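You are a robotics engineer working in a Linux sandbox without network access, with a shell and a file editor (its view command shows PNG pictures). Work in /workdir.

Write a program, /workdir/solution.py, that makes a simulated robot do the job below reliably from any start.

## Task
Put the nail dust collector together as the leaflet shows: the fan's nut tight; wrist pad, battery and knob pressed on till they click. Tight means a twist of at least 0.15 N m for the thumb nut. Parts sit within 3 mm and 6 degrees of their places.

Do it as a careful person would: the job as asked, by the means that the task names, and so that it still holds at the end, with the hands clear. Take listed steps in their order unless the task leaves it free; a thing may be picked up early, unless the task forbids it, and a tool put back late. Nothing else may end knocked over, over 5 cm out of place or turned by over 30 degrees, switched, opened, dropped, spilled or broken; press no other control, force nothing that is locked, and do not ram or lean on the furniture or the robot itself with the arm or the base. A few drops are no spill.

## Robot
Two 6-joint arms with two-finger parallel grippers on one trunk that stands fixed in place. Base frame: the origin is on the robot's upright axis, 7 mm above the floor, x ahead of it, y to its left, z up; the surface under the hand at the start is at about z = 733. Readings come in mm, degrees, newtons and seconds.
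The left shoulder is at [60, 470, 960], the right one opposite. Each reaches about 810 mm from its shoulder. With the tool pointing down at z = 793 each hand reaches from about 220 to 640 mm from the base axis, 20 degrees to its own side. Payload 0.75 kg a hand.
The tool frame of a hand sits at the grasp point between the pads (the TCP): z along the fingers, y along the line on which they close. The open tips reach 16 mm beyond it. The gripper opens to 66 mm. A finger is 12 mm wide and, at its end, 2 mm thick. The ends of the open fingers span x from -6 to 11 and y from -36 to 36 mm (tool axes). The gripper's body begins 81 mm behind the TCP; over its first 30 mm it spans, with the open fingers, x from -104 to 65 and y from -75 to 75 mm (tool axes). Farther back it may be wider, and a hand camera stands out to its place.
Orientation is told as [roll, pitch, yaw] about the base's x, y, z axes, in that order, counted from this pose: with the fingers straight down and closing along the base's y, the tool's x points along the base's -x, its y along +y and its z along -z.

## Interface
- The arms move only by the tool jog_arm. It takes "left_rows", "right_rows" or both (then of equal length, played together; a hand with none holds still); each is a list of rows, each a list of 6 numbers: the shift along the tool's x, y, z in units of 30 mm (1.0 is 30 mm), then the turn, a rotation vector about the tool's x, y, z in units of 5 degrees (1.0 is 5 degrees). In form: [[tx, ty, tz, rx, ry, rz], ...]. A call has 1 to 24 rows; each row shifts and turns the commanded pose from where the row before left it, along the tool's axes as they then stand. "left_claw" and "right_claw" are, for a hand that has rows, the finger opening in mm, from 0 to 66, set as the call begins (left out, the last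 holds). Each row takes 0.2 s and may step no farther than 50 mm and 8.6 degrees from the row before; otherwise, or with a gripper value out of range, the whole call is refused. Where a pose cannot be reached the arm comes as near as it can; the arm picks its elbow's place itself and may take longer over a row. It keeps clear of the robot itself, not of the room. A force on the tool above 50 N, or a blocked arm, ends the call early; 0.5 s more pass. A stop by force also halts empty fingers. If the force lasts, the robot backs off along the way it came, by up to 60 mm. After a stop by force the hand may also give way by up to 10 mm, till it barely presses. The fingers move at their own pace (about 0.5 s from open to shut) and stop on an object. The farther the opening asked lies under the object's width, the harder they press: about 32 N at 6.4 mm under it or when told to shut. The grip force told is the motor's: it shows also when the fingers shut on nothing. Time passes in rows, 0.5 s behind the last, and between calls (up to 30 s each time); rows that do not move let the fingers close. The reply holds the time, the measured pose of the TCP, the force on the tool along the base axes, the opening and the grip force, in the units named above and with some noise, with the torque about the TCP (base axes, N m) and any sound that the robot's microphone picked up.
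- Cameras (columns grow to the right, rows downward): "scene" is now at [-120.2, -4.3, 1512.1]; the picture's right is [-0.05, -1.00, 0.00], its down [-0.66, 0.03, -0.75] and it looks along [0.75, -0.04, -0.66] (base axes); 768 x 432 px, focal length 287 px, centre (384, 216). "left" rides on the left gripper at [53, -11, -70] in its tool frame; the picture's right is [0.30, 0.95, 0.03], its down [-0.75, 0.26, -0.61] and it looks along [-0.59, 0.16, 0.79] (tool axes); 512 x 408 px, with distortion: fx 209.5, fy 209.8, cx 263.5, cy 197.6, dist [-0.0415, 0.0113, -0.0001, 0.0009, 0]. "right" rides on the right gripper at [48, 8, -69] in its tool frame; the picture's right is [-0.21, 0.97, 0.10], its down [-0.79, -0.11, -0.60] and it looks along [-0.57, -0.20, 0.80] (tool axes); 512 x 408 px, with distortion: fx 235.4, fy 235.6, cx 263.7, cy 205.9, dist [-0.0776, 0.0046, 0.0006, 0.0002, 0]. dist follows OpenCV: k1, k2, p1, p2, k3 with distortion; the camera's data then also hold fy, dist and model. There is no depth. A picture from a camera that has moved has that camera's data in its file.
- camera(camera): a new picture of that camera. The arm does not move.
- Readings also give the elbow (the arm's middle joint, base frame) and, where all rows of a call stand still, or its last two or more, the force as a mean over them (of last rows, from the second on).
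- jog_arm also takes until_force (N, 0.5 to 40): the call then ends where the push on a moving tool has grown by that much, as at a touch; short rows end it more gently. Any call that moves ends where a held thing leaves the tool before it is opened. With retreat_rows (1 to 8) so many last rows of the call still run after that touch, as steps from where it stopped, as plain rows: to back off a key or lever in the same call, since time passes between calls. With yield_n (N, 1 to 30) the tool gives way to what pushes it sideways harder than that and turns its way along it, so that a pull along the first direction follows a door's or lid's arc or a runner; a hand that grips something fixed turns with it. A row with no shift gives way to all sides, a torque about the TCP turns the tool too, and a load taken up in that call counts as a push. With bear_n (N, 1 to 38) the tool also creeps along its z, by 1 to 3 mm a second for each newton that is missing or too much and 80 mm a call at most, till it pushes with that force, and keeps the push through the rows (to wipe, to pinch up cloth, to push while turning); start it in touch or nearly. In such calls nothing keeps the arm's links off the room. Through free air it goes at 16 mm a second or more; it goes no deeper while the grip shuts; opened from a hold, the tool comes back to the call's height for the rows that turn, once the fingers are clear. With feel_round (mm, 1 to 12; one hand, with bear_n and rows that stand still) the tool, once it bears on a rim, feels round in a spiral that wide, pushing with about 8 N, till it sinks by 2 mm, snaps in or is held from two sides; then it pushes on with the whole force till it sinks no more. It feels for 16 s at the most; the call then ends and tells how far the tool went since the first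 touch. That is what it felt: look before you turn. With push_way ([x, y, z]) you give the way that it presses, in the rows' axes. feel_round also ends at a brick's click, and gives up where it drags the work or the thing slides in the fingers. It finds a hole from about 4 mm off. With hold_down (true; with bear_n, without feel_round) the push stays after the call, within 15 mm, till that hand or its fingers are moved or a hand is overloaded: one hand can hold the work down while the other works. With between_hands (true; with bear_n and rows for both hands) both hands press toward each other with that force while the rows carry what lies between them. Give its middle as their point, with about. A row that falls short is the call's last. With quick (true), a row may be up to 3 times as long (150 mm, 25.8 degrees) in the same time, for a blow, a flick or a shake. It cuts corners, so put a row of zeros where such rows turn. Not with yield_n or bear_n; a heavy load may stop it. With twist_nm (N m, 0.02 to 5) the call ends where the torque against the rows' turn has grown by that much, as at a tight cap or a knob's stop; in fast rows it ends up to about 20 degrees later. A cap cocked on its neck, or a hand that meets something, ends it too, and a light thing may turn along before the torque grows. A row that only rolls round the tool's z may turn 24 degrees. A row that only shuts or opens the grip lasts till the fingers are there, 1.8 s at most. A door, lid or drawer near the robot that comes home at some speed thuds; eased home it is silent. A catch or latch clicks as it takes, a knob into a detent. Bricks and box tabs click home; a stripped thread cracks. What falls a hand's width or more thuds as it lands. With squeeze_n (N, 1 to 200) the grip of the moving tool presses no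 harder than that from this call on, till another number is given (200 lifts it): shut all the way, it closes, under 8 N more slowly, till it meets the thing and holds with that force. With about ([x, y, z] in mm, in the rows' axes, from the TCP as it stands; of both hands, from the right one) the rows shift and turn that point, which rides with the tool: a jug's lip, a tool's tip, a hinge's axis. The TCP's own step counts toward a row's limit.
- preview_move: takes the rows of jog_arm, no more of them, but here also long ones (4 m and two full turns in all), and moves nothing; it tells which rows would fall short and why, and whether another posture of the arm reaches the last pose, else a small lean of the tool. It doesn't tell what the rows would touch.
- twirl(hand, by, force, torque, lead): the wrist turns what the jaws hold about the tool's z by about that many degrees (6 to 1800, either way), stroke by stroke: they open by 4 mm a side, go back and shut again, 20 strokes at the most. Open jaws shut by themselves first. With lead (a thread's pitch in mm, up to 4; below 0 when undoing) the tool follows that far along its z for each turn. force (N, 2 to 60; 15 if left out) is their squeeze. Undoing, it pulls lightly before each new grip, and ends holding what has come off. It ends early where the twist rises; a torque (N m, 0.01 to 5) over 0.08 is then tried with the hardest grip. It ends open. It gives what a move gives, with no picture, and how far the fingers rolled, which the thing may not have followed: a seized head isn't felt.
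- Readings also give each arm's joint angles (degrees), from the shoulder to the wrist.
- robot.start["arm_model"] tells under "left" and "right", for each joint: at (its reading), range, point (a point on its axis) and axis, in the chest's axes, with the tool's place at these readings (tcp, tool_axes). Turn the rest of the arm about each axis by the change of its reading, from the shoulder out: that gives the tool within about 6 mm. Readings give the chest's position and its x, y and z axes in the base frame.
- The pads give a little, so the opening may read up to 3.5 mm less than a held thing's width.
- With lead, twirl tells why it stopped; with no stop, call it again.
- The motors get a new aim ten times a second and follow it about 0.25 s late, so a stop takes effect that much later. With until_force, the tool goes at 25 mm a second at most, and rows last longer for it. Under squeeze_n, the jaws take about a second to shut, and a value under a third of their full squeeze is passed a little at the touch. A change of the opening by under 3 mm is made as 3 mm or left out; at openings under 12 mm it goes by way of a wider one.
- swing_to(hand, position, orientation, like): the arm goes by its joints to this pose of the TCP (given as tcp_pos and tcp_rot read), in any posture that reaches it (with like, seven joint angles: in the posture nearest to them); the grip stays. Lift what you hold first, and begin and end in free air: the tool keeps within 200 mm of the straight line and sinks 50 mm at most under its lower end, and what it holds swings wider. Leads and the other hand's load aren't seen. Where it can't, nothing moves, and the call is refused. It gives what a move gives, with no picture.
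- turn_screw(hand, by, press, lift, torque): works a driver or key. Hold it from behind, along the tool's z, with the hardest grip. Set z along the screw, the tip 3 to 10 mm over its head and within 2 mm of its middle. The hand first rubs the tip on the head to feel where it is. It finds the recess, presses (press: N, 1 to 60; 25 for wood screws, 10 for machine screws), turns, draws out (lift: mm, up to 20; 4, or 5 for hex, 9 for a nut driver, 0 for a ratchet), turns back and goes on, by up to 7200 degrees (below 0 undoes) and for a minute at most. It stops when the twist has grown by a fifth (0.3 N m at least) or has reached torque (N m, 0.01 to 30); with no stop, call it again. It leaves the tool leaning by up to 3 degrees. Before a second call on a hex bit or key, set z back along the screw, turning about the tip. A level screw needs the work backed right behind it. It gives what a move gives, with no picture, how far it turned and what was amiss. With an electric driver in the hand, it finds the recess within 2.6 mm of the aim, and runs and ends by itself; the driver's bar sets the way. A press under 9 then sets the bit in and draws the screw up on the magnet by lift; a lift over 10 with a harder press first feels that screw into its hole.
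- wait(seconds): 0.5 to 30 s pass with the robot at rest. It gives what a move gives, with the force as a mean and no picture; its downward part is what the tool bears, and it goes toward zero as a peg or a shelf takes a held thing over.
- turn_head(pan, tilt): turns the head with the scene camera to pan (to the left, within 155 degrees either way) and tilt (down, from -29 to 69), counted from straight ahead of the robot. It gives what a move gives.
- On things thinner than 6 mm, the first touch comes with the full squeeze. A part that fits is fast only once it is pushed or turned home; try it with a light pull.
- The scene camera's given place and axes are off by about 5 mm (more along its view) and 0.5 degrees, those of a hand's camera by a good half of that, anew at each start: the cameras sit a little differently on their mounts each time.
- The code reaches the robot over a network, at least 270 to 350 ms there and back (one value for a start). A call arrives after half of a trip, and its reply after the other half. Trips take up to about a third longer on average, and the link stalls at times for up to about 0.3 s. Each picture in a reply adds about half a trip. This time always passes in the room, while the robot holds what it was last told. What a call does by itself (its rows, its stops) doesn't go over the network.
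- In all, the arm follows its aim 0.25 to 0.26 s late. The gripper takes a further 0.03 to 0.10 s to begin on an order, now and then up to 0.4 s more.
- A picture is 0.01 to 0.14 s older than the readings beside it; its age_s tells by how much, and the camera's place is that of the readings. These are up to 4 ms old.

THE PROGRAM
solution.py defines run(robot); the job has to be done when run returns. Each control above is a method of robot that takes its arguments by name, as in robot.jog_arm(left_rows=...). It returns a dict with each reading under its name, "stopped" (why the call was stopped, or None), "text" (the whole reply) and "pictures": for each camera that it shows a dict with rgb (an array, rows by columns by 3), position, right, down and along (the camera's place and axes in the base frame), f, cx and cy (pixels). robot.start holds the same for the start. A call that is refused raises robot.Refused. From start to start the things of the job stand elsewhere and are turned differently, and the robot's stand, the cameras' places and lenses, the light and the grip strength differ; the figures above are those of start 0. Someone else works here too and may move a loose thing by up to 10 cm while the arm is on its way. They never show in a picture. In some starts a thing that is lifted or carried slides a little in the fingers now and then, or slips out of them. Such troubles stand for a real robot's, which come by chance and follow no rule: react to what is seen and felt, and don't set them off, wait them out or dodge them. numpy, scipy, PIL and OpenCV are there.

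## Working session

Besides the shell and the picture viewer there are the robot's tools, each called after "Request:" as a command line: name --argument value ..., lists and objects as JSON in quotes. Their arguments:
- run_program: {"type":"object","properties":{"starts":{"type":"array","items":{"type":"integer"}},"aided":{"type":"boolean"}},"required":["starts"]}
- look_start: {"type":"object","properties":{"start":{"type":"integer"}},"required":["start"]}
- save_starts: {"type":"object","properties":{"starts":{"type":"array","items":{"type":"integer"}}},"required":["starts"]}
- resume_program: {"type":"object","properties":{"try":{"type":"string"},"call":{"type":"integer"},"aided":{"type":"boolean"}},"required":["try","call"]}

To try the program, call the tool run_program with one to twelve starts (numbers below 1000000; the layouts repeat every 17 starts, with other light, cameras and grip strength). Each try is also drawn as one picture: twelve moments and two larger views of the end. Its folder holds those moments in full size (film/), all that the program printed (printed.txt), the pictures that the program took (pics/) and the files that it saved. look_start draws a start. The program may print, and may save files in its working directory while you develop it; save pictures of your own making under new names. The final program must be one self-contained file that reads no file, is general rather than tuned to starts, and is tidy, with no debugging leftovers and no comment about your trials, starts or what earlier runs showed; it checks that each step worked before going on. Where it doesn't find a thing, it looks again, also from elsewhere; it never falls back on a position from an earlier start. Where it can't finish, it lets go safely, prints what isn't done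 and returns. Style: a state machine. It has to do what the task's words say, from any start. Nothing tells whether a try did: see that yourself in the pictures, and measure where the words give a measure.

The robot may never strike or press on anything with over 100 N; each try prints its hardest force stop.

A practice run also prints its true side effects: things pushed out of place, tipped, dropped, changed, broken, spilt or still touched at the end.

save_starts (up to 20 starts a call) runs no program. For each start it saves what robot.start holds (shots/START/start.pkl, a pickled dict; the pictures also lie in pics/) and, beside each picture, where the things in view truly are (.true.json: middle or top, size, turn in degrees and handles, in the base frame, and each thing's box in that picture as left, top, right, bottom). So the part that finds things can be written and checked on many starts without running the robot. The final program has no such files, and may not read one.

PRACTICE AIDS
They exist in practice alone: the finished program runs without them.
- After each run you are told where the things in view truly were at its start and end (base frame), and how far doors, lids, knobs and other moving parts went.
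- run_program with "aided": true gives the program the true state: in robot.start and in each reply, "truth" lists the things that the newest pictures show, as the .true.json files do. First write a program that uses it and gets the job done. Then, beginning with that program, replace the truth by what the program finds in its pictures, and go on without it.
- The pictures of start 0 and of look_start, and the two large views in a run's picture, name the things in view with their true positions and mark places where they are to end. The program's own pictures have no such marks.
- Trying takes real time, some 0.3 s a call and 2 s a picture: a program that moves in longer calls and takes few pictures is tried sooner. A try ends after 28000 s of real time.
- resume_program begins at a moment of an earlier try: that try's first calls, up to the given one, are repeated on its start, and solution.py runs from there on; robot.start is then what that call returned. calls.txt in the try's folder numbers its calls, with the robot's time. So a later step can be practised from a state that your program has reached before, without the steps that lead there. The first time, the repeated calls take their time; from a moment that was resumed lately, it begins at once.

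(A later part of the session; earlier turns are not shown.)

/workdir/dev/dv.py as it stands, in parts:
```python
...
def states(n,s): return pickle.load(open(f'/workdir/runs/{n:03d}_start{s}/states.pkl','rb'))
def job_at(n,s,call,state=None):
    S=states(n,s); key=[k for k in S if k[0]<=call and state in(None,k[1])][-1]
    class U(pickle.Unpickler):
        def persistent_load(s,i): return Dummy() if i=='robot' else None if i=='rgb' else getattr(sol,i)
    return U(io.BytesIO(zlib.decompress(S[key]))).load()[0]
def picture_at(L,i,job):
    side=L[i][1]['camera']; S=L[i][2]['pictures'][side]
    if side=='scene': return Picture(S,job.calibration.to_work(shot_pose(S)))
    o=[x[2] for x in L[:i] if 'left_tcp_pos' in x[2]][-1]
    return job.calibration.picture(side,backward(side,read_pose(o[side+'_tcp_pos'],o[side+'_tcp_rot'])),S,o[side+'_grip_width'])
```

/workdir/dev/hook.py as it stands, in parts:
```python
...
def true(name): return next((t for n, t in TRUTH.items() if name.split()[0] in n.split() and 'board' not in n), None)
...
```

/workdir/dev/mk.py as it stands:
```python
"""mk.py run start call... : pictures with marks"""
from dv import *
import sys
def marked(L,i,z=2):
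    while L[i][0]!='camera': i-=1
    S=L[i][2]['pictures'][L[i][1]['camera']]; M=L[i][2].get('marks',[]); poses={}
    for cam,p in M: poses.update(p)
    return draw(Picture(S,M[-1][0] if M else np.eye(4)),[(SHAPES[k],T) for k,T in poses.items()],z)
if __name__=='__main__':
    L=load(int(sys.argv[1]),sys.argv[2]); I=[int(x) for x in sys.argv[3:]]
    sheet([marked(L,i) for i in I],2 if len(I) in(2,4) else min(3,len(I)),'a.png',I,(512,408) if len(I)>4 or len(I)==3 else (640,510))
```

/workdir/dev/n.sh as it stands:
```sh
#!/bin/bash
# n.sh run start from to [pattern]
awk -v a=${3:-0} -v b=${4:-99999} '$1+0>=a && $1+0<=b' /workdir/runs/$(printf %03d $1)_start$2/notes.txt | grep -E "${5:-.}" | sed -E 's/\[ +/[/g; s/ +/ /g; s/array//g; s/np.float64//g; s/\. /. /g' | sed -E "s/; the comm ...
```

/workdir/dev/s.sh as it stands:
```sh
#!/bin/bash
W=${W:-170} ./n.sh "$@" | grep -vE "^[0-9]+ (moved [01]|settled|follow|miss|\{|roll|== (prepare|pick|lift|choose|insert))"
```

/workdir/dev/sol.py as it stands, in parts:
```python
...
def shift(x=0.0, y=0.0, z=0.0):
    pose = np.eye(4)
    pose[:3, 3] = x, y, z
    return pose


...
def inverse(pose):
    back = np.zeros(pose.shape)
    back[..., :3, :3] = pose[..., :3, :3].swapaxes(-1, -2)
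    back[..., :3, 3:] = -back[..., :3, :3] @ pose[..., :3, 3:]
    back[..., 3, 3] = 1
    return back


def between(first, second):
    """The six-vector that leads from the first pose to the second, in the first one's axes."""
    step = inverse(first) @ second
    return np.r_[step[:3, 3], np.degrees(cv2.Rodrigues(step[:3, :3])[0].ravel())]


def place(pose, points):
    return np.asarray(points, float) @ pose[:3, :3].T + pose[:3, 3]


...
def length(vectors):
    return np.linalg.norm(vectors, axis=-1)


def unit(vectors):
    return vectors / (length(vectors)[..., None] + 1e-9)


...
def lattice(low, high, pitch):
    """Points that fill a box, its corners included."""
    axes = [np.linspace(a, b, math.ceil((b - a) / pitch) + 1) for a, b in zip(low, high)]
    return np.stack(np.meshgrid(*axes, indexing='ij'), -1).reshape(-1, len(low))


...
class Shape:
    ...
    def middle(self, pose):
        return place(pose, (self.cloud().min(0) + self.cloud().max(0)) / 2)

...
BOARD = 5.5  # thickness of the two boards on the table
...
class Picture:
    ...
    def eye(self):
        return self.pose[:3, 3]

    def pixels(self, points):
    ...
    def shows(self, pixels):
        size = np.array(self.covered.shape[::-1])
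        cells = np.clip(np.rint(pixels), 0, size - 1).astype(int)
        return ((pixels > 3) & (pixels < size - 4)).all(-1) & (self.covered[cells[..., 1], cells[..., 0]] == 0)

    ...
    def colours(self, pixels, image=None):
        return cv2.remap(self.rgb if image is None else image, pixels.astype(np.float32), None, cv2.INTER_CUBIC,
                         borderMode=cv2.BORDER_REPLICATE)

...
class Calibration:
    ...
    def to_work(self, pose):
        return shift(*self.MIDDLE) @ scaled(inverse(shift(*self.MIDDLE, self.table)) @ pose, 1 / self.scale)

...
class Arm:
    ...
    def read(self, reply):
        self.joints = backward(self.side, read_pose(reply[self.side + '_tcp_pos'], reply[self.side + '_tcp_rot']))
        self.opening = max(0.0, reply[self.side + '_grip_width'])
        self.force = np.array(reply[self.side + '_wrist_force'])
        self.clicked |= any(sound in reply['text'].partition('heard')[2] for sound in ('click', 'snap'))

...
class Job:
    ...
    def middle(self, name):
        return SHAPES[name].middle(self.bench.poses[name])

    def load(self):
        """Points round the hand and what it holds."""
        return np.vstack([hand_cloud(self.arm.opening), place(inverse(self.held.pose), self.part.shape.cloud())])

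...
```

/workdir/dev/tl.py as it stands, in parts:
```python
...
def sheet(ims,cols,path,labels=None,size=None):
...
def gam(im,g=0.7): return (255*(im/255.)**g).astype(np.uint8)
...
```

View /workdir/pics/a.png

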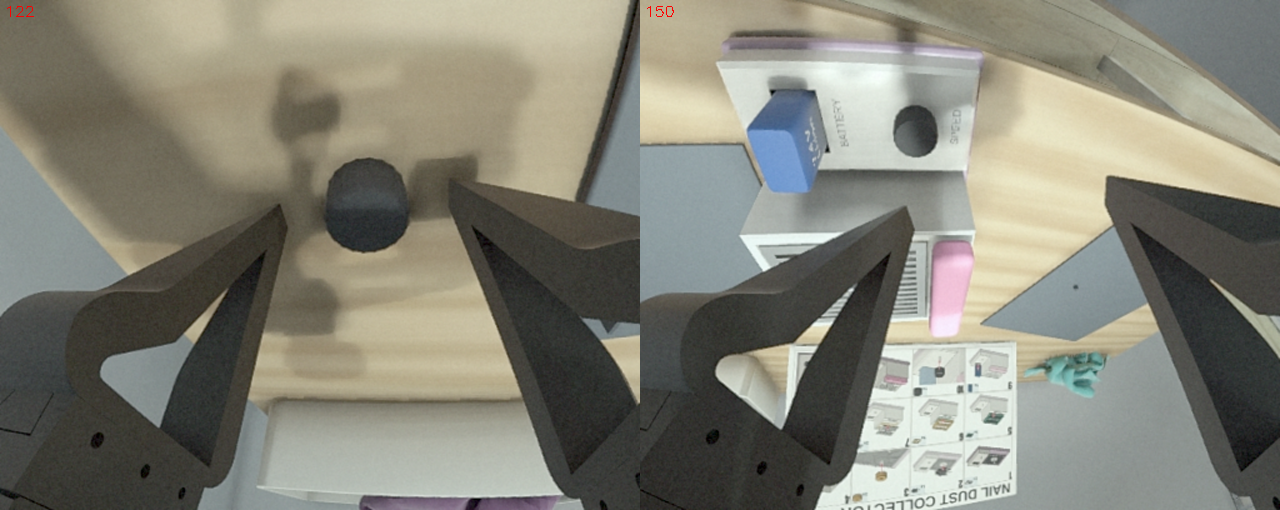

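Request:
run_program --starts '[1,2,3,5,6,7,8,9]' --aided true

```text
start 1: the program ran to its end; ended at 1131 s after 501 calls; force stops 0; side effects: none; picture: runs/032_start1/film.png
truly, at the start (base frame, mm): dust collector base middle [479.0, -39.0, 763.0], turned -87.0 degrees; black fan rotor middle [563.0, 155.0, 751.0], turned 128.0 degrees; white fan duct middle [584.0, 414.0, 779.0], turned 15.0 degrees; teal carbon filter middle [333.0, -243.0, 749.0], turned 163.0 degrees; yellow pleated filter middle [402.0, -399.0, 749.0], turned -147.0 degrees; metal grille middle [538.0, -219.0, 749.0], turned 148.0 degrees; thumb nut middle [300.0, 8.0, 742.0], turned -158.0 degrees; pink wrist pad middle [641.0, -392.0, 757.0], turned -96.0 degrees; blue battery pack middle [378.0, 266.0, 753.0], turned 81.0 degrees; black speed knob middle [679.0, -263.0, 745.0], turned 56.0 degrees; duct board middle [458.0, 260.0, 743.0], turned -91.0 degrees
truly, at the end (base frame, mm): dust collector base middle [366.0, -24.0, 763.0], turned -74.0 degrees; white fan duct middle [355.0, 14.0, 792.0], turned -74.0 degrees; yellow pleated filter middle [366.0, 16.0, 818.0], turned 106.0 degrees; metal grille middle [367.0, 17.0, 834.0], turned -74.0 degrees; pink wrist pad middle [301.0, -2.0, 835.0], turned -73.0 degrees; blue battery pack middle [378.0, 266.0, 753.0], turned 81.0 degrees; black speed knob middle [679.0, -263.0, 745.0], turned 56.0 degrees; duct board middle [458.0, 260.0, 743.0], turned -91.0 degrees; filter board middle [487.0, -318.0, 745.0], turned -84.0 degrees; leaflet middle [765.0, 35.0, 869.0], turned -84.0 degrees; teal towel middle [773.0, 443.0, 764.0], its own corners [[746.0, 570.0, 737.0], [786.0, 432.0, 737.0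], [879.0, 362.0, 737.0], [747.0, 504.0, 801.0]], 17% lying open
nut: stopped in row 9 (left hand): the held thing left the tool; the commanded pose is now the measured one
battery: no grasp reaches it
battery: no grasp reaches it
battery: no grasp reaches it
battery: no grasp reaches it
battery: no grasp reaches it

start 2: the program ran to its end; ended at 119 s after 46 calls; force stops 0; side effects: none; picture: runs/032_start2/film.png
truly, at the start (base frame, mm): dust collector base middle [494.0, -124.0, 763.0], turned -80.0 degrees; black fan rotor middle [542.0, 151.0, 751.0], turned -104.0 degrees; white fan duct middle [560.0, 300.0, 780.0], turned 168.0 degrees; teal carbon filter middle [328.0, -319.0, 749.0], turned 180.0 degrees; yellow pleated filter middle [549.0, -323.0, 749.0], turned -150.0 degrees; metal grille middle [425.0, -482.0, 749.0], turned 6.0 degrees; thumb nut middle [420.0, 68.0, 748.0], turned 48.0 degrees; pink wrist pad middle [569.0, -471.0, 759.0], turned 90.0 degrees; blue battery pack middle [417.0, 277.0, 753.0], turned -174.0 degrees; black speed knob middle [679.0, -365.0, 744.0], turned 106.0 degrees; duct board middle [473.0, 203.0, 743.0], turned -86.0 degrees; filter board middle [467.0, -404.0, 745.0], turned -90.0 degrees
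truly, at the end (base frame, mm): dust collector base middle [494.0, -124.0, 763.0], turned -80.0 degrees; black fan rotor middle [542.0, 151.0, 751.0], turned -104.0 degrees; white fan duct middle [560.0, 300.0, 780.0], turned 168.0 degrees; teal carbon filter middle [328.0, -319.0, 749.0], turned 180.0 degrees; yellow pleated filter middle [549.0, -323.0, 749.0], turned -150.0 degrees; metal grille middle [425.0, -482.0, 749.0], turned 6.0 degrees; thumb nut middle [420.0, 68.0, 748.0], turned 48.0 degrees; pink wrist pad middle [569.0, -471.0, 759.0], turned 90.0 degrees; blue battery pack middle [417.0, 277.0, 753.0], turned -174.0 degrees; black speed knob middle [679.0, -365.0, 744.0], turned 106.0 degrees; filter board middle [467.0, -404.0, 745.0], turned -90.0 degrees; duct board middle [473.0, 203.0, 743.0], turned -86.0 degrees
base: there is no free place within reach
base: there is no free place within reach
base: there is no free place within reach
base: there is no free place within reach
base: there is no free place within reach

start 3: the program ran to its end; ended at 1333 s after 606 calls; force stops 0; side effects: none; picture: runs/032_start3/film.png
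truly, at the start (base frame, mm): dust collector base middle [443.0, -115.0, 770.0], turned 3.0 degrees; black fan rotor middle [472.0, 108.0, 759.0], turned 43.0 degrees; white fan duct middle [520.0, 298.0, 787.0], turned -117.0 degrees; teal carbon filter middle [411.0, -445.0, 757.0], turned 9.0 degrees; yellow pleated filter middle [517.0, -273.0, 757.0], turned 98.0 degrees; metal grille middle [407.0, -315.0, 757.0], turned -174.0 degrees; thumb nut middle [318.0, 83.0, 756.0], turned -83.0 degrees; pink wrist pad middle [569.0, -411.0, 767.0], turned 100.0 degrees; blue battery pack middle [351.0, 178.0, 761.0], turned -177.0 degrees; black speed knob middle [512.0, -436.0, 758.0], turned 179.0 degrees; duct board middle [392.0, 202.0, 751.0], turned -86.0 degrees; filter board middle [462.0, -363.0, 753.0], turned -81.0 degrees; leaflet middle [715.0, -21.0, 877.0], turned -84.0 degrees
truly, at the end (base frame, mm): dust collector base middle [422.0, -120.0, 770.0], turned -3.0 degrees; white fan duct middle [384.0, -118.0, 799.0], turned -3.0 degrees; yellow pleated filter middle [384.0, -108.0, 826.0], turned 177.0 degrees; metal grille middle [385.0, -107.0, 841.0], turned 177.0 degrees; pink wrist pad middle [381.0, -174.0, 841.0], turned 177.0 degrees; blue battery pack middle [487.0, -90.0, 795.0], turned 176.0 degrees; black speed knob middle [484.0, -157.0, 792.0], turned -105.0 degrees; filter board middle [458.0, -363.0, 753.0], turned -82.0 degrees; duct board middle [398.0, 202.0, 751.0], turned -87.0 degrees
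battery: stopped in row 12 (left hand): the held thing left the tool; the commanded pose is now the measured one

start 5: the program ran to its end; ended at 284 s after 116 calls; force stops 0; side effects: dc nut is still touched; picture: runs/032_start5/film.png
truly, at the start (base frame, mm): dust collector base middle [350.0, -159.0, 763.0], turned 15.0 degrees; black fan rotor middle [562.0, 35.0, 752.0], turned 172.0 degrees; white fan duct middle [618.0, 172.0, 780.0], turned -30.0 degrees; teal carbon filter middle [354.0, -504.0, 751.0], turned 89.0 degrees; yellow pleated filter middle [312.0, -349.0, 751.0], turned 150.0 degrees; metal grille middle [533.0, -366.0, 751.0], turned -40.0 degrees; thumb nut middle [345.0, 93.0, 749.0], turned -116.0 degrees; pink wrist pad middle [521.0, -521.0, 760.0], turned -95.0 degrees; blue battery pack middle [388.0, 291.0, 754.0], turned 73.0 degrees; black speed knob middle [606.0, -573.0, 746.0], turned -180.0 degrees; duct board middle [463.0, 176.0, 744.0], turned -98.0 degrees; filter board middle [428.0, -450.0, 746.0], turned -95.0 degrees
truly, at the end (base frame, mm): dust collector base middle [350.0, -159.0, 763.0], turned 15.0 degrees; black fan rotor middle [312.0, -158.0, 768.0], turned 108.0 degrees; white fan duct middle [619.0, 173.0, 780.0], turned -31.0 degrees; teal carbon filter middle [354.0, -504.0, 751.0], turned 89.0 degrees; yellow pleated filter middle [312.0, -349.0, 751.0], turned 150.0 degrees; metal grille middle [533.0, -366.0, 751.0], turned -40.0 degrees; thumb nut middle [347.0, 96.0, 797.0], turned -116.0 degrees; pink wrist pad middle [521.0, -521.0, 760.0], turned -95.0 degrees; blue battery pack middle [389.0, 293.0, 754.0], turned 73.0 degrees; black speed knob middle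 [606.0, -573.0, 746.0], turned -180.0 degrees; duct board middle [464.0, 177.0, 744.0], turned -98.0 degrees
nut: it cannot be seated as it is held
nut: there is nowhere to put it
nut: there is nowhere to put it
nut: there is nowhere to put it
nut: there is nowhere to put it

start 6: the program ran to its end; ended at 1135 s after 518 calls; force stops 0; side effects: none; picture: runs/032_start6/film.png
truly, at the start (base frame, mm): dust collector base middle [449.0, -117.0, 770.0], turned -86.0 degrees; black fan rotor middle [574.0, 60.0, 759.0], turned -68.0 degrees; white fan duct middle [599.0, 241.0, 787.0], turned -68.0 degrees; teal carbon filter middle [292.0, -309.0, 756.0], turned 78.0 degrees; yellow pleated filter middle [355.0, -436.0, 758.0], turned 85.0 degrees; metal grille middle [527.0, -355.0, 758.0], turned 2.0 degrees; thumb nut middle [287.0, -28.0, 751.0], turned 42.0 degrees; pink wrist pad middle [497.0, -489.0, 765.0], turned 79.0 degrees; blue battery pack middle [412.0, 303.0, 761.0], turned -26.0 degrees; black speed knob middle [623.0, -409.0, 753.0], turned -129.0 degrees; duct board middle [477.0, 174.0, 752.0], turned -91.0 degrees; filter board middle [436.0, -409.0, 753.0], turned -100.0 degrees
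truly, at the end (base frame, mm): dust collector base middle [430.0, -113.0, 770.0], turned -92.0 degrees; white fan duct middle [431.0, -77.0, 798.0], turned -92.0 degrees; yellow pleated filter middle [442.0, -77.0, 824.0], turned -92.0 degrees; metal grille middle [443.0, -76.0, 839.0], turned 88.0 degrees; pink wrist pad middle [377.0, -75.0, 841.0], turned 88.0 degrees; blue battery pack middle [461.0, -178.0, 795.0], turned -92.0 degrees; black speed knob middle [395.0, -175.0, 792.0], turned -52.0 degrees; filter board middle [436.0, -409.0, 753.0], turned -100.0 degrees; duct board middle [478.0, 174.0, 752.0], turned -91.0 degrees

start 7: the program ran to its end; ended at 1173 s after 506 calls; force stops 0; side effects: dc pad is still touched; picture: runs/032_start7/film.png
truly, at the start (base frame, mm): dust collector base middle [368.0, -100.0, 772.0], turned 108.0 degrees; black fan rotor middle [578.0, 143.0, 761.0], turned 144.0 degrees; white fan duct middle [488.0, 333.0, 789.0], turned 140.0 degrees; teal carbon filter middle [381.0, -331.0, 759.0], turned -166.0 degrees; yellow pleated filter middle [425.0, -468.0, 759.0], turned -77.0 degrees; metal grille middle [546.0, -219.0, 758.0], turned -69.0 degrees; thumb nut middle [378.0, 127.0, 758.0], turned 135.0 degrees; pink wrist pad middle [550.0, -299.0, 767.0], turned 161.0 degrees; blue battery pack middle [341.0, 181.0, 763.0], turned -32.0 degrees; black speed knob middle [667.0, -406.0, 754.0], turned -105.0 degrees; duct board middle [465.0, 215.0, 753.0], turned -89.0 degrees; filter board middle [485.0, -379.0, 755.0], turned -76.0 degrees
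truly, at the end (base frame, mm): dust collector base middle [363.0, -100.0, 772.0], turned 115.0 degrees; black fan rotor middle [369.0, -138.0, 777.0], turned 71.0 degrees; white fan duct middle [379.0, -134.0, 800.0], turned 115.0 degrees; teal carbon filter middle [368.0, -139.0, 811.0], turned -65.0 degrees; yellow pleated filter middle [368.0, -138.0, 827.0], turned -65.0 degrees; metal grille middle [391.0, -138.0, 845.0], turned -69.0 degrees; thumb nut middle [369.0, -139.0, 792.0], turned -122.0 degrees; pink wrist pad middle [432.0, -110.0, 855.0], turned 115.0 degrees; blue battery pack middle [341.0, 181.0, 763.0], turned -32.0 degrees; black speed knob middle [667.0, -406.0, 754.0], turned -105.0 degrees; filter board middle [485.0, -379.0, 755.0], turned -76.0 degrees; leaflet middle [775.0, -81.0, 879.0], turned -91.0 degrees; duct board middle [466.0, 215.0, 753.0], turned -89.0 degrees
nut: it is not where it was
duct: the collector is not where it was
duct: it cannot be seated as it is held
duct: the collector is not where it was
pad: it is not where it was
pad: it is not where it was
pad: it is not where it was
pad: the collector is not where it was
pad: it does not go in

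start 8: the program ran to its end; ended at 1318 s after 576 calls; force stops 0; side effects: none; picture: runs/032_start8/film.png
truly, at the start (base frame, mm): dust collector base middle [458.0, -79.0, 757.0], turned -163.0 degrees; black fan rotor middle [546.0, 130.0, 746.0], turned -13.0 degrees; white fan duct middle [641.0, 305.0, 773.0], turned -51.0 degrees; teal carbon filter middle [418.0, -465.0, 744.0], turned -166.0 degrees; yellow pleated filter middle [392.0, -347.0, 744.0], turned 111.0 degrees; metal grille middle [561.0, -332.0, 744.0], turned -5.0 degrees; thumb nut middle [337.0, 128.0, 737.0], turned -88.0 degrees; pink wrist pad middle [617.0, -205.0, 747.0], turned 14.0 degrees; blue battery pack middle [458.0, 321.0, 747.0], turned -155.0 degrees; black speed knob middle [695.0, -477.0, 740.0], turned 166.0 degrees; duct board middle [505.0, 177.0, 738.0], turned -91.0 degrees
truly, at the end (base frame, mm): dust collector base middle [397.0, -90.0, 757.0], turned -178.0 degrees; white fan duct middle [434.0, -89.0, 786.0], turned -179.0 degrees; yellow pleated filter middle [434.0, -101.0, 812.0], turned -179.0 degrees; metal grille middle [434.0, -100.0, 828.0], turned 1.0 degrees; pink wrist pad middle [433.0, -33.0, 829.0], turned 1.0 degrees; blue battery pack middle [333.0, -126.0, 783.0], turned 1.0 degrees; black speed knob middle [331.0, -58.0, 779.0], turned 168.0 degrees; filter board middle [489.0, -397.0, 740.0], turned -81.0 degrees
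pad: it does not go in
pad: it does not go in

start 9: the program ran to its end; ended at 363 s after 145 calls; force stops 1, the hardest at 50 N; side effects: dc board b is still touched; picture: runs/032_start9/film.png
truly, at the start (base frame, mm): dust collector base middle [370.0, 97.0, 768.0], turned -118.0 degrees; black fan rotor middle [439.0, 290.0, 757.0], turned -79.0 degrees; white fan duct middle [501.0, 506.0, 784.0], turned 54.0 degrees; teal carbon filter middle [342.0, -139.0, 755.0], turned 87.0 degrees; yellow pleated filter middle [356.0, -309.0, 755.0], turned -39.0 degrees; metal grille middle [474.0, -150.0, 755.0], turned -177.0 degrees; thumb nut middle [463.0, -304.0, 753.0], turned 118.0 degrees; pink wrist pad middle [557.0, -283.0, 763.0], turned 70.0 degrees; blue battery pack middle [275.0, 398.0, 759.0], turned -30.0 degrees; black speed knob middle [262.0, 329.0, 756.0], turned 156.0 degrees; filter board middle [413.0, -204.0, 750.0], turned -86.0 degrees; duct board middle [375.0, 386.0, 748.0], turned -90.0 degrees; leaflet middle [690.0, 127.0, 874.0], turned -81.0 degrees
truly, at the end (base frame, mm): dust collector base middle [368.0, 102.0, 768.0], turned -117.0 degrees; black fan rotor middle [396.0, 130.0, 773.0], turned -72.0 degrees; white fan duct middle [501.0, 506.0, 784.0], turned 54.0 degrees; teal carbon filter middle [343.0, -139.0, 755.0], turned 87.0 degrees; yellow pleated filter middle [358.0, -309.0, 755.0], turned -39.0 degrees; metal grille middle [476.0, -150.0, 755.0], turned -177.0 degrees; thumb nut middle [492.0, -291.0, 753.0], turned 121.0 degrees; pink wrist pad middle [558.0, -282.0, 763.0], turned 70.0 degrees; blue battery pack middle [275.0, 398.0, 759.0], turned -30.0 degrees; black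 speed knob middle [262.0, 329.0, 756.0], turned 156.0 degrees; filter board middle [415.0, -204.0, 750.0], turned -85.0 degrees; purple t-shirt middle [795.0, -303.0, 784.0], its own corners (two of the hem, then the upper outer ends) [[683.0, -307.0, 757.0], [806.0, -283.0, 746.0], [706.0, -415.0, 750.0], [710.0, -239.0, 746.0]], the middle of its top edge [919.0, -310.0, 754.0], 13% lying open; white laundry tub middle [803.0, -315.0, 778.0], turned -86.0 degrees; duct board middle [375.0, 386.0, 748.0], turned -90.0 degrees
nut: it is not where it was
nut: no grasp reaches it
nut: no grasp reaches it
nut: no grasp reaches it
nut: stopped in row 7 (right hand): the force on the tool passed its limit at 50 N (the readings are from after the stop); the commanded pose is now the measured one
```

```bash
cd /workdir/dev; ./s.sh 32 9 90 150 | cut -c1-150; echo; ./s.sh 32 5 80 105 | cut -c1-150
```

```text
91 == find nut right
93 recognise nut 0.86 74 74 [487.4 -293.1 3.4 0 0 0 ] moved 7.43
95 track nut 0.73 0.80 75 all 0.83 149 [0 0.1 0.4 0 0 0 ]
95 relay inf inf 204
95 SETBACK no grasp reaches it
95 == recover nut right
100 == find nut right
102 recognise nut 0.84 74 74 [487.3 -293.2 3.2 0.3 0.1 0 ] moved 7.53
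104 track nut 0.80 0.83 76 all 0.81 150 [-0.5 -0.2 2.2 -0.3 -0.1 0 ]
104 relay inf inf 198
104 SETBACK no grasp reaches it
104 == recover nut right
109 == find nut right
111 recognise nut 0.76 74 74 [487.9 -293.7 2.4 0 0 0 ] moved 6.97
113 track nut 0.80 0.77 74 all 0.66 148 [-0.9 0.4 4. 0 0 0 ]
113 plan 6.34 right tilt 40.00 lean 0 at [-3.5 3.5 19.9]
116 track nut 0.83 0.81 64 all 0.66 212 [-0.2 -0.2 -1. -0.2 0.2 0 ]
129 track nut 0.83 0.83 64 all 0.67 201 [0.2 0.6 0.1 0.2 -0.1 -0.1]
142 track nut 0.79 0.79 63 all 0.51 189 [0.6 -0.6 -0.5 0 0.3 -0.1]
145 SETBACK stopped in row 7 (right hand): the force on the tool passed its limit at 50 N (the readings are from after the stop)
145 cpu 47.13

81 recognise nut 0.78 74 74 [345.7 96.2 4.1 0 0 0 ] moved 12.73
83 track nut 0.85 0.85 74 all 0.82 148 [-0.4 0.2 2. 0 0 0 ]
83 plan 3.72 right tilt 30.00 lean 0 at [-2.1 -7.9 17.4]
88 track nut 0.53 0.53 76 all 0.51 76 [-0.2 1.3 1.5 0 0 -4. ]
95 track nut 0.53 0.56 75 all 0.26 151 [0 2. -1.1 0 0 -4. ]
97 track nut 0.53 0.55 76 all 0.39 228 [0.1 0.3 0.9 0 0 -4. ]
100 hold (-12, 0) 0.46 0.55 56 [-0.8 0.9 1.5 10.9 0.4 -1. ] w 24.80
100 == align nut right
100 SETBACK it cannot be seated as it is held
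100 == recover nut right
104 == set_down nut right
104 SETBACK there is nowhere to put it
104 == recover nut right
```

```bash
cd /workdir/dev; cat > mm.py <<'E'
"""mm.py run start:call ... : pictures with marks from several starts"""
from mk import *
Ls={}; ims=[]
for a in sys.argv[2:]:
    s,i=a.split(':'); L=Ls.get(s) or Ls.setdefault(s,load(int(sys.argv[1]),s)); ims.append(marked(L,int(i)))
n=len(ims); sheet(ims,2 if n in(2,4) else min(3,n),'a.png',sys.argv[2:],(512,408) if n>4 or n==3 else (640,510))
E
python mm.py 32 9:93 9:116 9:142 5:83 5:97 5:100
```

```text
(no output)
```

View /workdir/pics/a.png

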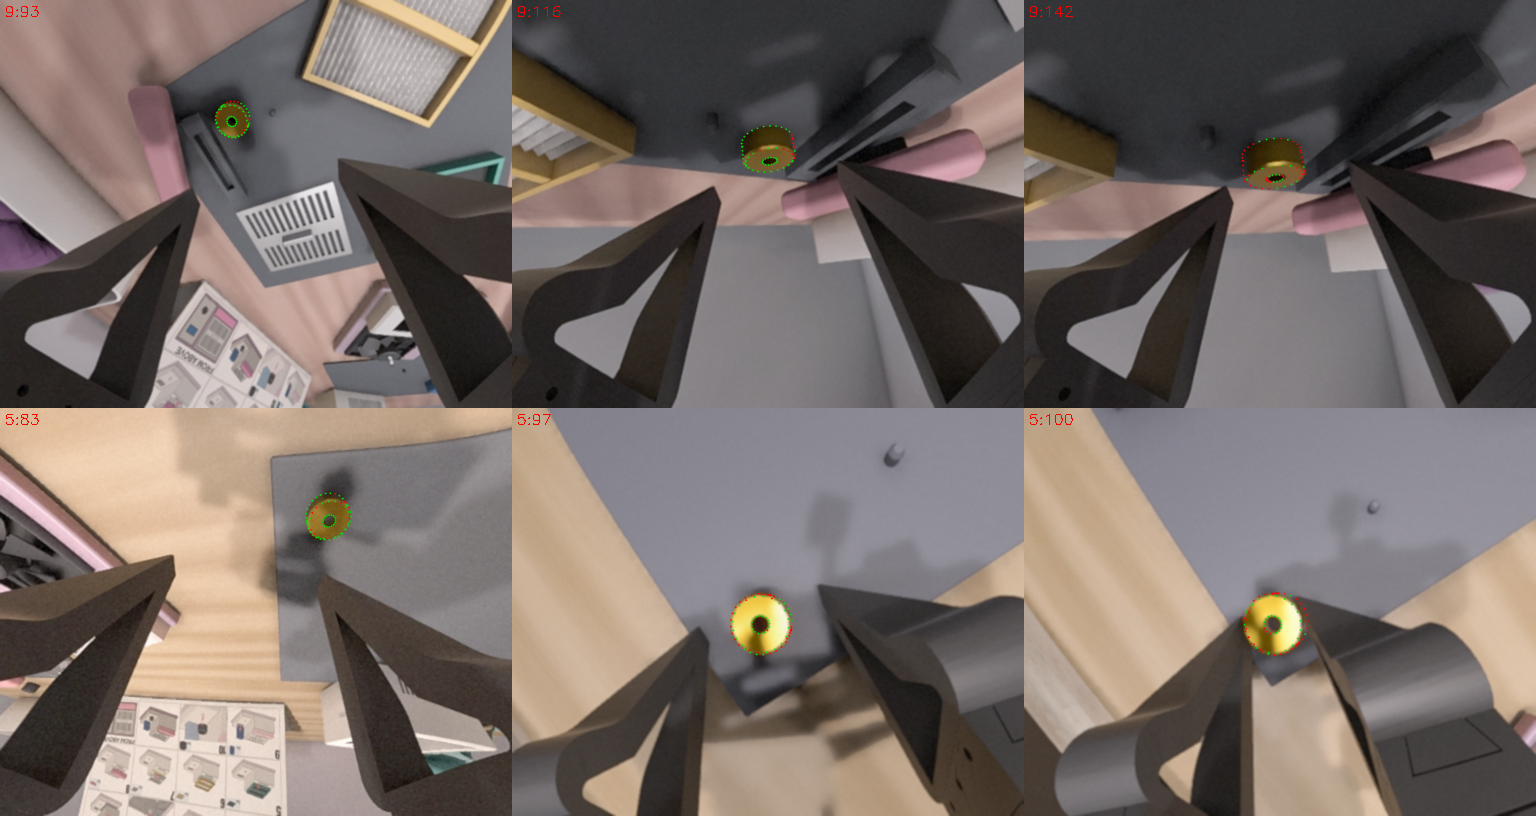

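```bash
cd /workdir/dev; cat > t1.py <<'E'
from dv import *
import warnings; warnings.simplefilter('ignore')
ims=[];lab=[]
for s in (1,3,6,7,8,9):
    L=load(32,s); n=len(L); job=job_at(32,s,n)
    for b,key in (('left board','duct board'),('right board','filter board')):
        T=job.bench.poses[b]; t=[t for x in L for t in x[2].get('truth',[]) if t['name']==key][-1]
        print(s,b,between(np.eye(4),T)[[0,1,5]].round(),job.calibration.to_work(shift(*t['centre']))[:3,3].round(),t['yaw'],(np.array(t['size'])/job.calibration.scale).round())
        G=place(T,lattice((-160,-160,BOARD),(160,160,BOARD),1)).reshape(321,321,3); st=[]
        for i in range(45,n):
            if L[i][0]=='camera' and L[i][1]['camera']!='scene':
                p=picture_at(L,i,job); px=p.pixels(G); ok=p.shows(px)&(unit(p.eye-G)[...,2]>.6)&(place(inverse(p.pose),G)[...,2]>20)
                if ok.mean()>.1: c=p.colours(px); c[~ok]=np.nan; st.append(c)
        ims.append(gam(np.nan_to_num(np.nanmedian(st,0)).clip(0,255),.55)); lab.append(f'{s}{b[0]}')
sheet(ims[::2]+ims[1::2],6,'a.png',lab[::2]+lab[1::2],(321,321))
E
python t1.py
```

```text
1 left board [453. 252. -91.] [458. 261.   6.] -91.0 [275. 289.  14.]
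1 right board [ 480. -324.  -84.] [ 487. -320.    8.] -84.0 [275. 289.  18.]
3 left board [400. 210. -87.] [397. 207.   8.] -87.0 [274. 289.  14.]
3 right board [ 462. -367.  -81.] [ 458. -373.   10.] -82.0 [274. 289.  18.]
6 left board [484. 190. -90.] [479. 181.   7.] -91.0 [275. 290.  15.]
6 right board [ 440. -416. -100.] [ 435. -426.    8.] -100.0 [275. 290.  19.]
7 left board [463. 219. -89.] [467. 223.   7.] -89.0 [275. 289.  15.]
7 right board [ 488. -396.  -76.] [ 486. -393.    9.] -76.0 [275. 289.  19.]
8 left board [509. 183. -90.] [507. 180.   6.] -91.0 [276. 290.  14.]
8 right board [ 493. -400.  -81.] [ 490. -405.    8.] -81.0 [276. 290.  18.]
9 left board [384. 375. -90.] [376. 383.   7.] -90.0 [275. 289.  15.]
9 right board [ 416. -207.  -86.] [ 415. -202.    9.] -85.0 [275. 289.  18.]
```

View /workdir/pics/a.png

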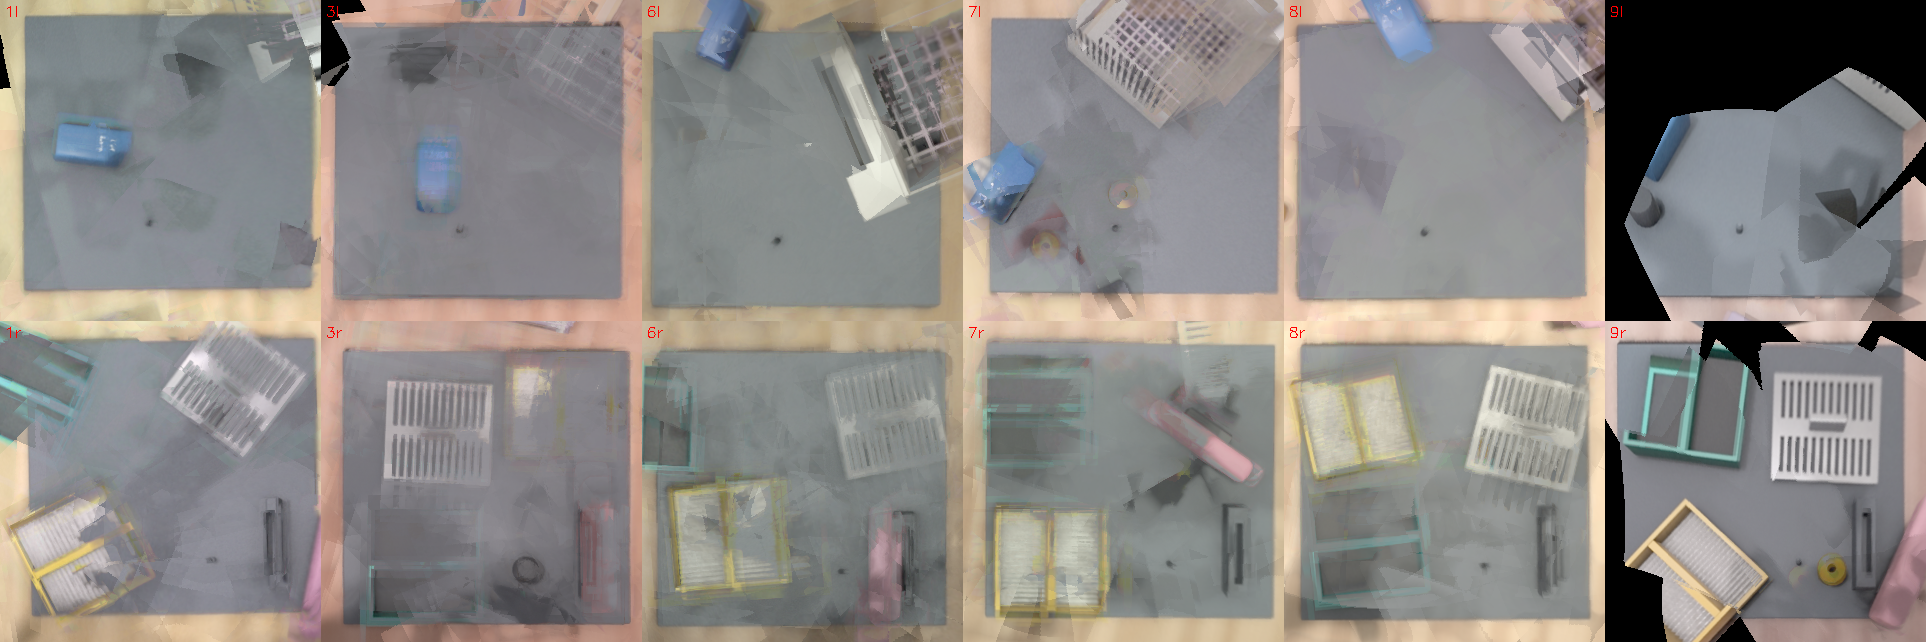

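```bash
cd /workdir/dev; cat >> dv.py <<'E'
KEY={'base':'base','rotor':'rotor','duct':'duct','teal':'teal filter','yellow':'yellow filter','grille':'grille','nut':'nut','pad':'pad','battery':'battery','knob':'knob'}
def truths(L,i):
    out={}
    for x in L[:i+1]:
        for t in x[2].get('truth',[]):
            out.update({KEY[k]:t for k in KEY if k in t['name'].split() and 'board' not in t['name'] and 'towel' not in t['name'] and 'shirt' not in t['name']})
    return out
E
cat > t1.py <<'E'
from dv import *
import json
for s in (1,2,3,5,6,7,8,9):
    L=load(32,s); bad={}
    for (i,st) in states(32,s):
        if st in('find','make_room'):
            job=job_at(32,s,i,st); T=truths(L,i)
            for n in job.to_do:
                e=job.middle(n)[:2]-job.calibration.to_work(shift(*T[n]['centre']))[:2,3] if n in job.bench.poses else np.array([999,0])
                if length(e)>22: bad.setdefault(n,[]).append(i)
    print(s,bad)
job=job_at(32,9,95,'prepare'); print({n:job.middle(n).round() for n in job.bench.poses})
for s in range(17):
    o={}
    for f in glob.glob(f'/workdir/shots/{s}/pics/*.true.json'):
        t=json.load(open(f)); t=t.get('things',t) if isinstance(t,dict) else t
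        o.update({x['name']:x for x in t if not any(k in x['name'].split() for k in ['base','rotor','duct','filter','grille','nut','pad','battery','knob','leaflet'])})
    print(s,[(n.split()[-1],[int(v) for v in x['centre'][:2]],[int(v) for v in x.get('size',[])]) for n,x in o.items() if 'shirt' not in n])
E
python t1.py
```

```text
1 {}
2 {}
3 {}
5 {'knob': [32, 79]}
6 {}
7 {'knob': [31, 84, 206]}
8 {}
9 {'duct': [31, 70, 82, 91, 100, 109], 'grille': [31, 70, 82, 91, 100, 109], 'battery': [31, 70, 82, 91, 100, 109], 'knob': [31, 70, 82, 91, 100, 109]}
{'base': array([369.,  96.,  27.]), 'rotor': array([397., 124.,  31.]), 'trunk': array([139.,   0.,  70.]), 'leaflet': array([694., 118., 133.]), 'yellow filter': array([ 362., -310.,   10.]), 'teal filter': array([ 350., -143.,   10.]), 'duct': array([ 424., -125.,   41.]), 'pad': array([ 558., -285.,   19.]), 'battery': array([754., 477.,  14.]), 'nut': array([ 487., -293.,   10.]), 'grille': array([ 490., -283.,   10.]), 'knob': array([ 542., -256.,   11.]), 'left board': array([384., 375.,  -8.]), 'right board': array([ 416., -207.,   -9.])}
0 []
1 []
2 []
3 []
4 []
5 []
6 []
7 []
8 []
9 []
10 []
11 []
12 []
13 []
14 []
15 []
16 []
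```

```bash
cd /workdir/dev; ./s.sh 32 7 0 999 | grep -B5 SETBACK | cut -c1-150 | grep -v "^--"; ./s.sh 32 7 0 999 "check "| cut -c1-150
```

```text
72 == find nut left
74 recognise nut 0.86 74 74 [384. 131.9 3.3 0 0 0 ] moved 8.57
76 track nut 0.78 0.77 74 all 0.80 148 [-0.6 0.3 2.1 0 0 0 ]
76 plan 4.87 left tilt 40.00 lean 0 at [1.3 4.7 19.9]
79 track nut 0.08 0.19 63 all 0.18 211 [-3.3 -15.4 0.4 0.3 0 -4. ]
79 SETBACK it is not where it was
226 hold (0, 6) 0.47 0.64 103 [0.5 0.7 2.7 0 -1.3 0.4] w 29.60
226 == align duct left
229 hold kept 0.66 0.66 103 [-0.1 0 0 0 0 0.1] w 29.60
229 track base hidden 18
229 recognise base 0.94 17 326 [367.4 -103.2 1.1 0 0 115.2] moved 0.65
229 SETBACK the collector is not where it was
235 == align duct left
238 hold kept 0.68 0.68 103 [0 0 0 0 0 -0.1] w 29.60
238 track base hidden 17
238 recognise base 0.42 142 287 [494.6 -224.7 -0.8 0 0 -159.2] moved 175.33
238 track base 0.51 0.51 72 all 0.47 73 [1.7 -0.5 0 0 0 0.2]
238 SETBACK it cannot be seated as it is held
244 == align duct left
247 hold kept 0.68 0.68 102 [-0.1 0 0 0 0 0.1] w 29.60
247 track base hidden 20
247 recognise base 0.43 153 265 [491.6 -165.7 0 0 0 -69.7] moved 142.83
247 track base 0.47 0.50 127 all 0.50 127 [0.1 3.7 0 0 0 0.5]
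247 SETBACK the collector is not where it was
427 recognise pad 0.47 64 64 [548.1 -339.3 1.6 0 0 164.3] moved 8.33
429 track pad 0.44 0.59 64 all 0.36 128 [-1.3 -2.7 -1.2 -0.1 -0.1 -4.7]
429 plan 2.24 right tilt 10.00 lean 0 at [4.7 0 32.3]
432 track pad 0.52 0.61 64 all 0.41 192 [0.3 0.8 -0.4 4.1 -0.5 -0.6]
436 track pad 0.48 0.46 54 all 0.45 172 [-0.2 -1.3 0.8 -4. 0.6 -0.2]
436 SETBACK it is not where it was
444 recognise pad 0.50 64 64 [548.2 -339.4 2. 0 0 164.2] moved 8.48
446 track pad 0.35 0.63 49 all 0.61 49 [-3.6 0.1 -5.9 0 0 -4.9]
446 plan 2.36 right tilt 10.00 lean 0 at [4.7 0 32.3]
449 track pad 0.22 0.59 64 all 0.58 64 [3.5 -2.6 3.5 1.9 -1.6 -0.3]
455 track pad 0.46 0.50 54 all 0.53 118 [-0.3 -0.5 0.9 -1.8 1.5 -0.1]
455 SETBACK it is not where it was
463 recognise pad 0.59 64 64 [547.8 -341.4 1.1 0 0 159.3] moved 9.82
465 track pad 0.53 0.63 49 all 0.57 49 [-3.3 -2.2 -4.5 0 0 0 ]
465 plan 2.34 right tilt 10.00 lean 0 at [4.7 0 32.3]
468 track pad 0.35 0.59 64 all 0.58 64 [3. -3.2 4.1 0 0 -0.3]
470 track pad 0.50 0.50 54 all 0.53 118 [0 -0.2 0 -0.4 0.1 0 ]
470 SETBACK it is not where it was
488 == align pad right
490 hold (12, 0) 0.57 0.68 44 [-1.4 -7. 0.4 -13. 2.7 -1.8] w 29.60
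490 track duct 0.27 0.49 195 all 0.48 195 [-0.9 -8.6 0 0 0 -0.2]
490 recognise base 0.59 113 258 [394.9 -105.4 0.1 3.2 2.4 -155.8] moved 35.31
490 track duct 0.23 0.37 113 all 0.40 112 [2. -3.1 0 1.2 -2.6 0.5]
490 SETBACK the collector is not where it was
503 leant [-30 4.3 0 ] [0.5 -1. 0.5 1. 0.5 0.2] [-2. -2. 2.7]
504 entered [-2.6 1.3 9.2 -7.8 -3.4 0.4] [-1.5 -2. 2.1] (T([-43.4, -54. , 112.8]), 0.0, 88)
505 sink [-0.1 -2.5 10.3 -0.8 -0.4 0.2] [-5.5 -7.5 6.9] (T([-39.6, -60.3, 113.8]), 0.0, 81)
506 hold kept 0.68 0.68 44 [0.2 0 0.2 0 0 -0.1] w 29.60
506 sunk [0.2 -2.5 10.5 -0.9 -0.3 0.1] (T([-39.6, -60.3, 113.8]), 0.0, 81)
506 SETBACK it does not go in
67 == check rotor left
69 check 0.76 153 [0 0 -0.7 0 0 4.5] (T([-38.7, 11.5, 32.1]), -17.0, 0)
118 == check nut left
120 check 0.88 75 [0.2 -0.1 8.5 0.2 0.3 0 ] (T([-38. , 11.3, 55.9]), -62.0, 0)
201 == check nut right
203 check 0.86 76 [-0.4 0.5 1.2 0 0 0 ] (T([-38.3, 11. , 47.6]), 123.0, 0)
305 == check duct right
307 check 0.80 317 [0.3 0.3 -1.8 -0.2 0 0.1] (T([-38.4, 0.8, 55.9]), 0.0, 0)
345 == check teal filter right
347 check 0.92 230 [0 -0.2 -0.8 0 0 0.1] (T([-38.8, 12.4, 67.3]), -180.0, 0)
380 == check yellow filter right
382 check 0.77 230 [0.5 -0.4 1.1 -0.1 0 -0.3] (T([-37.8, 11.9, 83.8]), -180.0, 0)
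421 == check grille right
423 check 0.99 275 [0.2 -0.3 1.1 0.4 0 -0.1] (T([-47.4, -8.7, 102.4]), -180.0, 0)
```

```bash
cd /workdir/dev; cat > mv.py <<'E'
"""mv.py run starts: moves of things that are not being handled"""
from dv import *
import sys
for s in sys.argv[2:]:
    L=load(int(sys.argv[1]),s); N=open(f'/workdir/runs/{int(sys.argv[1]):03d}_start{s}/notes.txt').read().split('\n')
    S={int(l.split()[0]):l.split('== ')[1] for l in N if ' == ' in l}; last={}; out=[]; cur=''
    for i,x in enumerate(L):
        for t in x[2].get('truth',[]):
            n=t['name']; o=last.get(n); last[n]=(i,t)
            if not o or 'centre' not in t: continue
            d=length(np.subtract(t['centre'],o[1]['centre'])); a=abs((t.get('yaw',0)-o[1].get('yaw',0)+180)%360-180); k=abs(t.get('tilt',0)-o[1].get('tilt',0))
            w=[k for k in KEY if k in n.split()]; short=w[0] if w and 'board' not in n else n.split()[-1]
            mine=short in cur.split() and cur.split()[0] in('lift','align','insert','set_down','drag','tighten','recover','press','hand_over')
            if (d>4 or a>5 or k>4) and not mine and not (short=='rotor' and d<3): out.append(f"{o[0] if i-o[0]>1 else ''}-{i} {short} {d:.0f}mm y{a:.0f} t{t.get('tilt')} in {' '.join(cur.split()[:2])}")
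        cur=S.get(i,cur)
    print(s,'; '.join(out))
E
python mv.py 32 1 3 5 6 7 8 9; ./s.sh 32 7 384 423 | cut -c1-150
```

```text
1 -113 base 8mm y2 t0 in insert rotor; -429 pad 4mm y0 t0 in pick pad
3 -66 base 5mm y2 t0 in insert rotor; -119 base 9mm y3 t0 in insert nut; -119 rotor 12mm y2 t0 in insert nut; -151 rotor 4mm y19 t0 in tighten nut; -189 base 4mm y5 t0 in tighten nut; -446 battery 4mm y1 t91 in pick battery; -450 battery 5mm y4 t91 in pick battery; -450 board 9mm y0 t0 in pick battery
5 
6 -178 base 6mm y6 t0 in tighten nut
7 -77 nut 90mm y15 t0 in pick nut; -112 base 8mm y3 t0 in insert nut; -112 rotor 10mm y3 t0 in insert nut; -114 base 6mm y3 t0 in insert nut; -186 base 6mm y4 t0 in tighten nut; -398 pad 25mm y2 t90 in lift grille
8 -202 base 5mm y8 t0 in tighten nut; -462 battery 6mm y7 t96 in pick battery; -561 duct 4mm y0 t0 in insert knob; -561 pad 4mm y0 t0 in insert knob; -561 battery 4mm y1 t1 in insert knob
9 -56 base 5mm y1 t0 in insert rotor; -75 nut 5mm y0 t0 in pick nut; -76 nut 25mm y3 t0 in pick nut
384 == find grille right
386 recognise grille 0.97 284 284 [557.7 -228.4 4.3 -4.5 4.1 110.3] moved 8.50
388 track grille 0.97 0.97 254 all 0.97 539 [0.3 0.1 0.3 0 -0.2 0.1]
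388 plan 2.07 right tilt 0.00 lean 0 at [-3. 0 23.]
391 track grille 0.99 0.99 213 all 0.95 751 [0.3 -0.2 -0.5 -0.2 0.3 -0.1]
396 track grille 0.96 0.96 189 all 0.51 659 [-1.8 -0.1 -0.1 -0.1 0.2 0 ]
399 hold kept 0.91 0.91 151 [0 0 0.2 -0.1 -0.1 -0.2] w 6.70
399 == align grille right
401 hold kept 0.86 0.86 151 [0 0 0 0 0 -0.] w 6.70
401 track duct 0.50 0.54 112 all 0.54 113 [-0.2 -7.6 0 0 0 -0.2]
404 hold kept 0.92 0.92 151 [0 -0.1 -0.1 0 0 0.1] w 6.70
404 track duct 0.48 0.60 98 all 0.62 99 [-8.3 -11.7 0 0 0 0.1]
409 leant [-52 52 0] [-1.7 -1.4 -0.9 1.1 0.8 -0.1] [-3.4 -4. 3.4]
410 entered [-2. 0.8 1.6 0.3 -0.5 0 ] [-2.5 -2.2 2.7] (T([-47.5, -6.4, 102.4]), -180.0, 0)
411 sink [-1.1 -1. 1.7 -0.1 -0.2 0 ] [-4.7 -5.4 5.8] (T([-47. , -7.8, 102.4]), -180.0, 0)
412 hold kept 0.94 0.94 151 [0 0 -0.1 0 0.1 -0.1] w 6.70
412 sunk [-1.1 -1.1 1.7 -0.1 -0.1 -0.1] (T([-47. , -7.8, 102.4]), -180.0, 0)
413 push 6 [2.1 1.9 11.2] [0.4 0.2 0 ] False
414 push 11 [2.6 3. 14.3] [0.4 0.2 0 ] False
415 push 16 [1.9 1.9 23.1] [0.3 0 0 ] False
416 push 21 [2.3 1.6 28.8] [0.3 -0.1 0 ] False
417 push 21 [3.1 1.4 28.5] [0.3 -0.1 0 ] False
418 push 21 [2.7 1.3 27.8] [0.2 -0.1 0 ] False
419 in [-1.2 -0.5 1.6 -0.3 0 -0.1] (T([-47. , -7.8, 102.4]), -180.0, 0)
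421 == check grille right
423 track duct 0.72 0.73 279 all 0.72 279 [-1.1 -0.9 0.1 0 0 0 ]
423 check 0.99 275 [0.2 -0.3 1.1 0.4 0 -0.1] (T([-47.4, -8.7, 102.4]), -180.0, 0)
```

```bash
cd /workdir/dev; python mm.py 32 7:396 7:399 7:401 7:404 7:229 9:91; ./s.sh 32 8 0 999 | grep -B6 SETBACK | cut -c1-150 | grep -v "^--"
```

```text
406 track duct 0.49 0.60 197 all 0.58 197 [-14.9 1. -0.1 0 0 -0.5]
409 leant [-30 -4.3 0 ] [0.7 0 3.1 -0.5 0.5 -0.2] [-3.7 -5. 3.7]
410 entered [-1.1 -1.1 9.8 8.6 -3.5 0.1] [-0.7 -1.4 4.9] (T([-50.9, -54.2, 109.1]), 179.0, 9)
411 sink [1.9 1.8 10.4 0.8 -0.4 -0.1] [-4.5 -5.9 5. ] (T([-55.1, -59.2, 110.1]), -180.0, 1)
412 hold kept 0.98 0.98 43 [0 0 0.1 0 0 0.1] w 25.20
412 sunk [1.9 1.8 10.5 0.8 -0.4 -0.1] (T([-55.1, -59.2, 110.1]), -180.0, 1)
412 SETBACK it does not go in
421 track duct 0.48 0.60 199 all 0.60 201 [-14.4 -0.8 -0.1 0 0 -0.5]
427 leant [-30 -4.3 0 ] [0.7 2.6 3. -0.1 0.5 -0.2] [-3.4 -5.5 5. ]
428 entered [-2.8 -1.8 10.3 8. -3.2 -0.3] [-3.5 -4.5 2.7] (T([-49.9, -54.2, 109.1]), 179.0, 9)
429 sink [2.3 1.7 10.7 0.6 -0.4 -0.3] [-6.2 -9. 5.1] (T([-56.1, -59.2, 110.1]), 179.0, 1)
430 hold kept 0.93 0.93 43 [0 0 0.1 0 0 0.1] w 25.20
430 sunk [2.2 1.7 10.8 0.6 -0.4 -0.2] (T([-55.1, -59.2, 110.1]), 179.0, 1)
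430 SETBACK it does not go in
```

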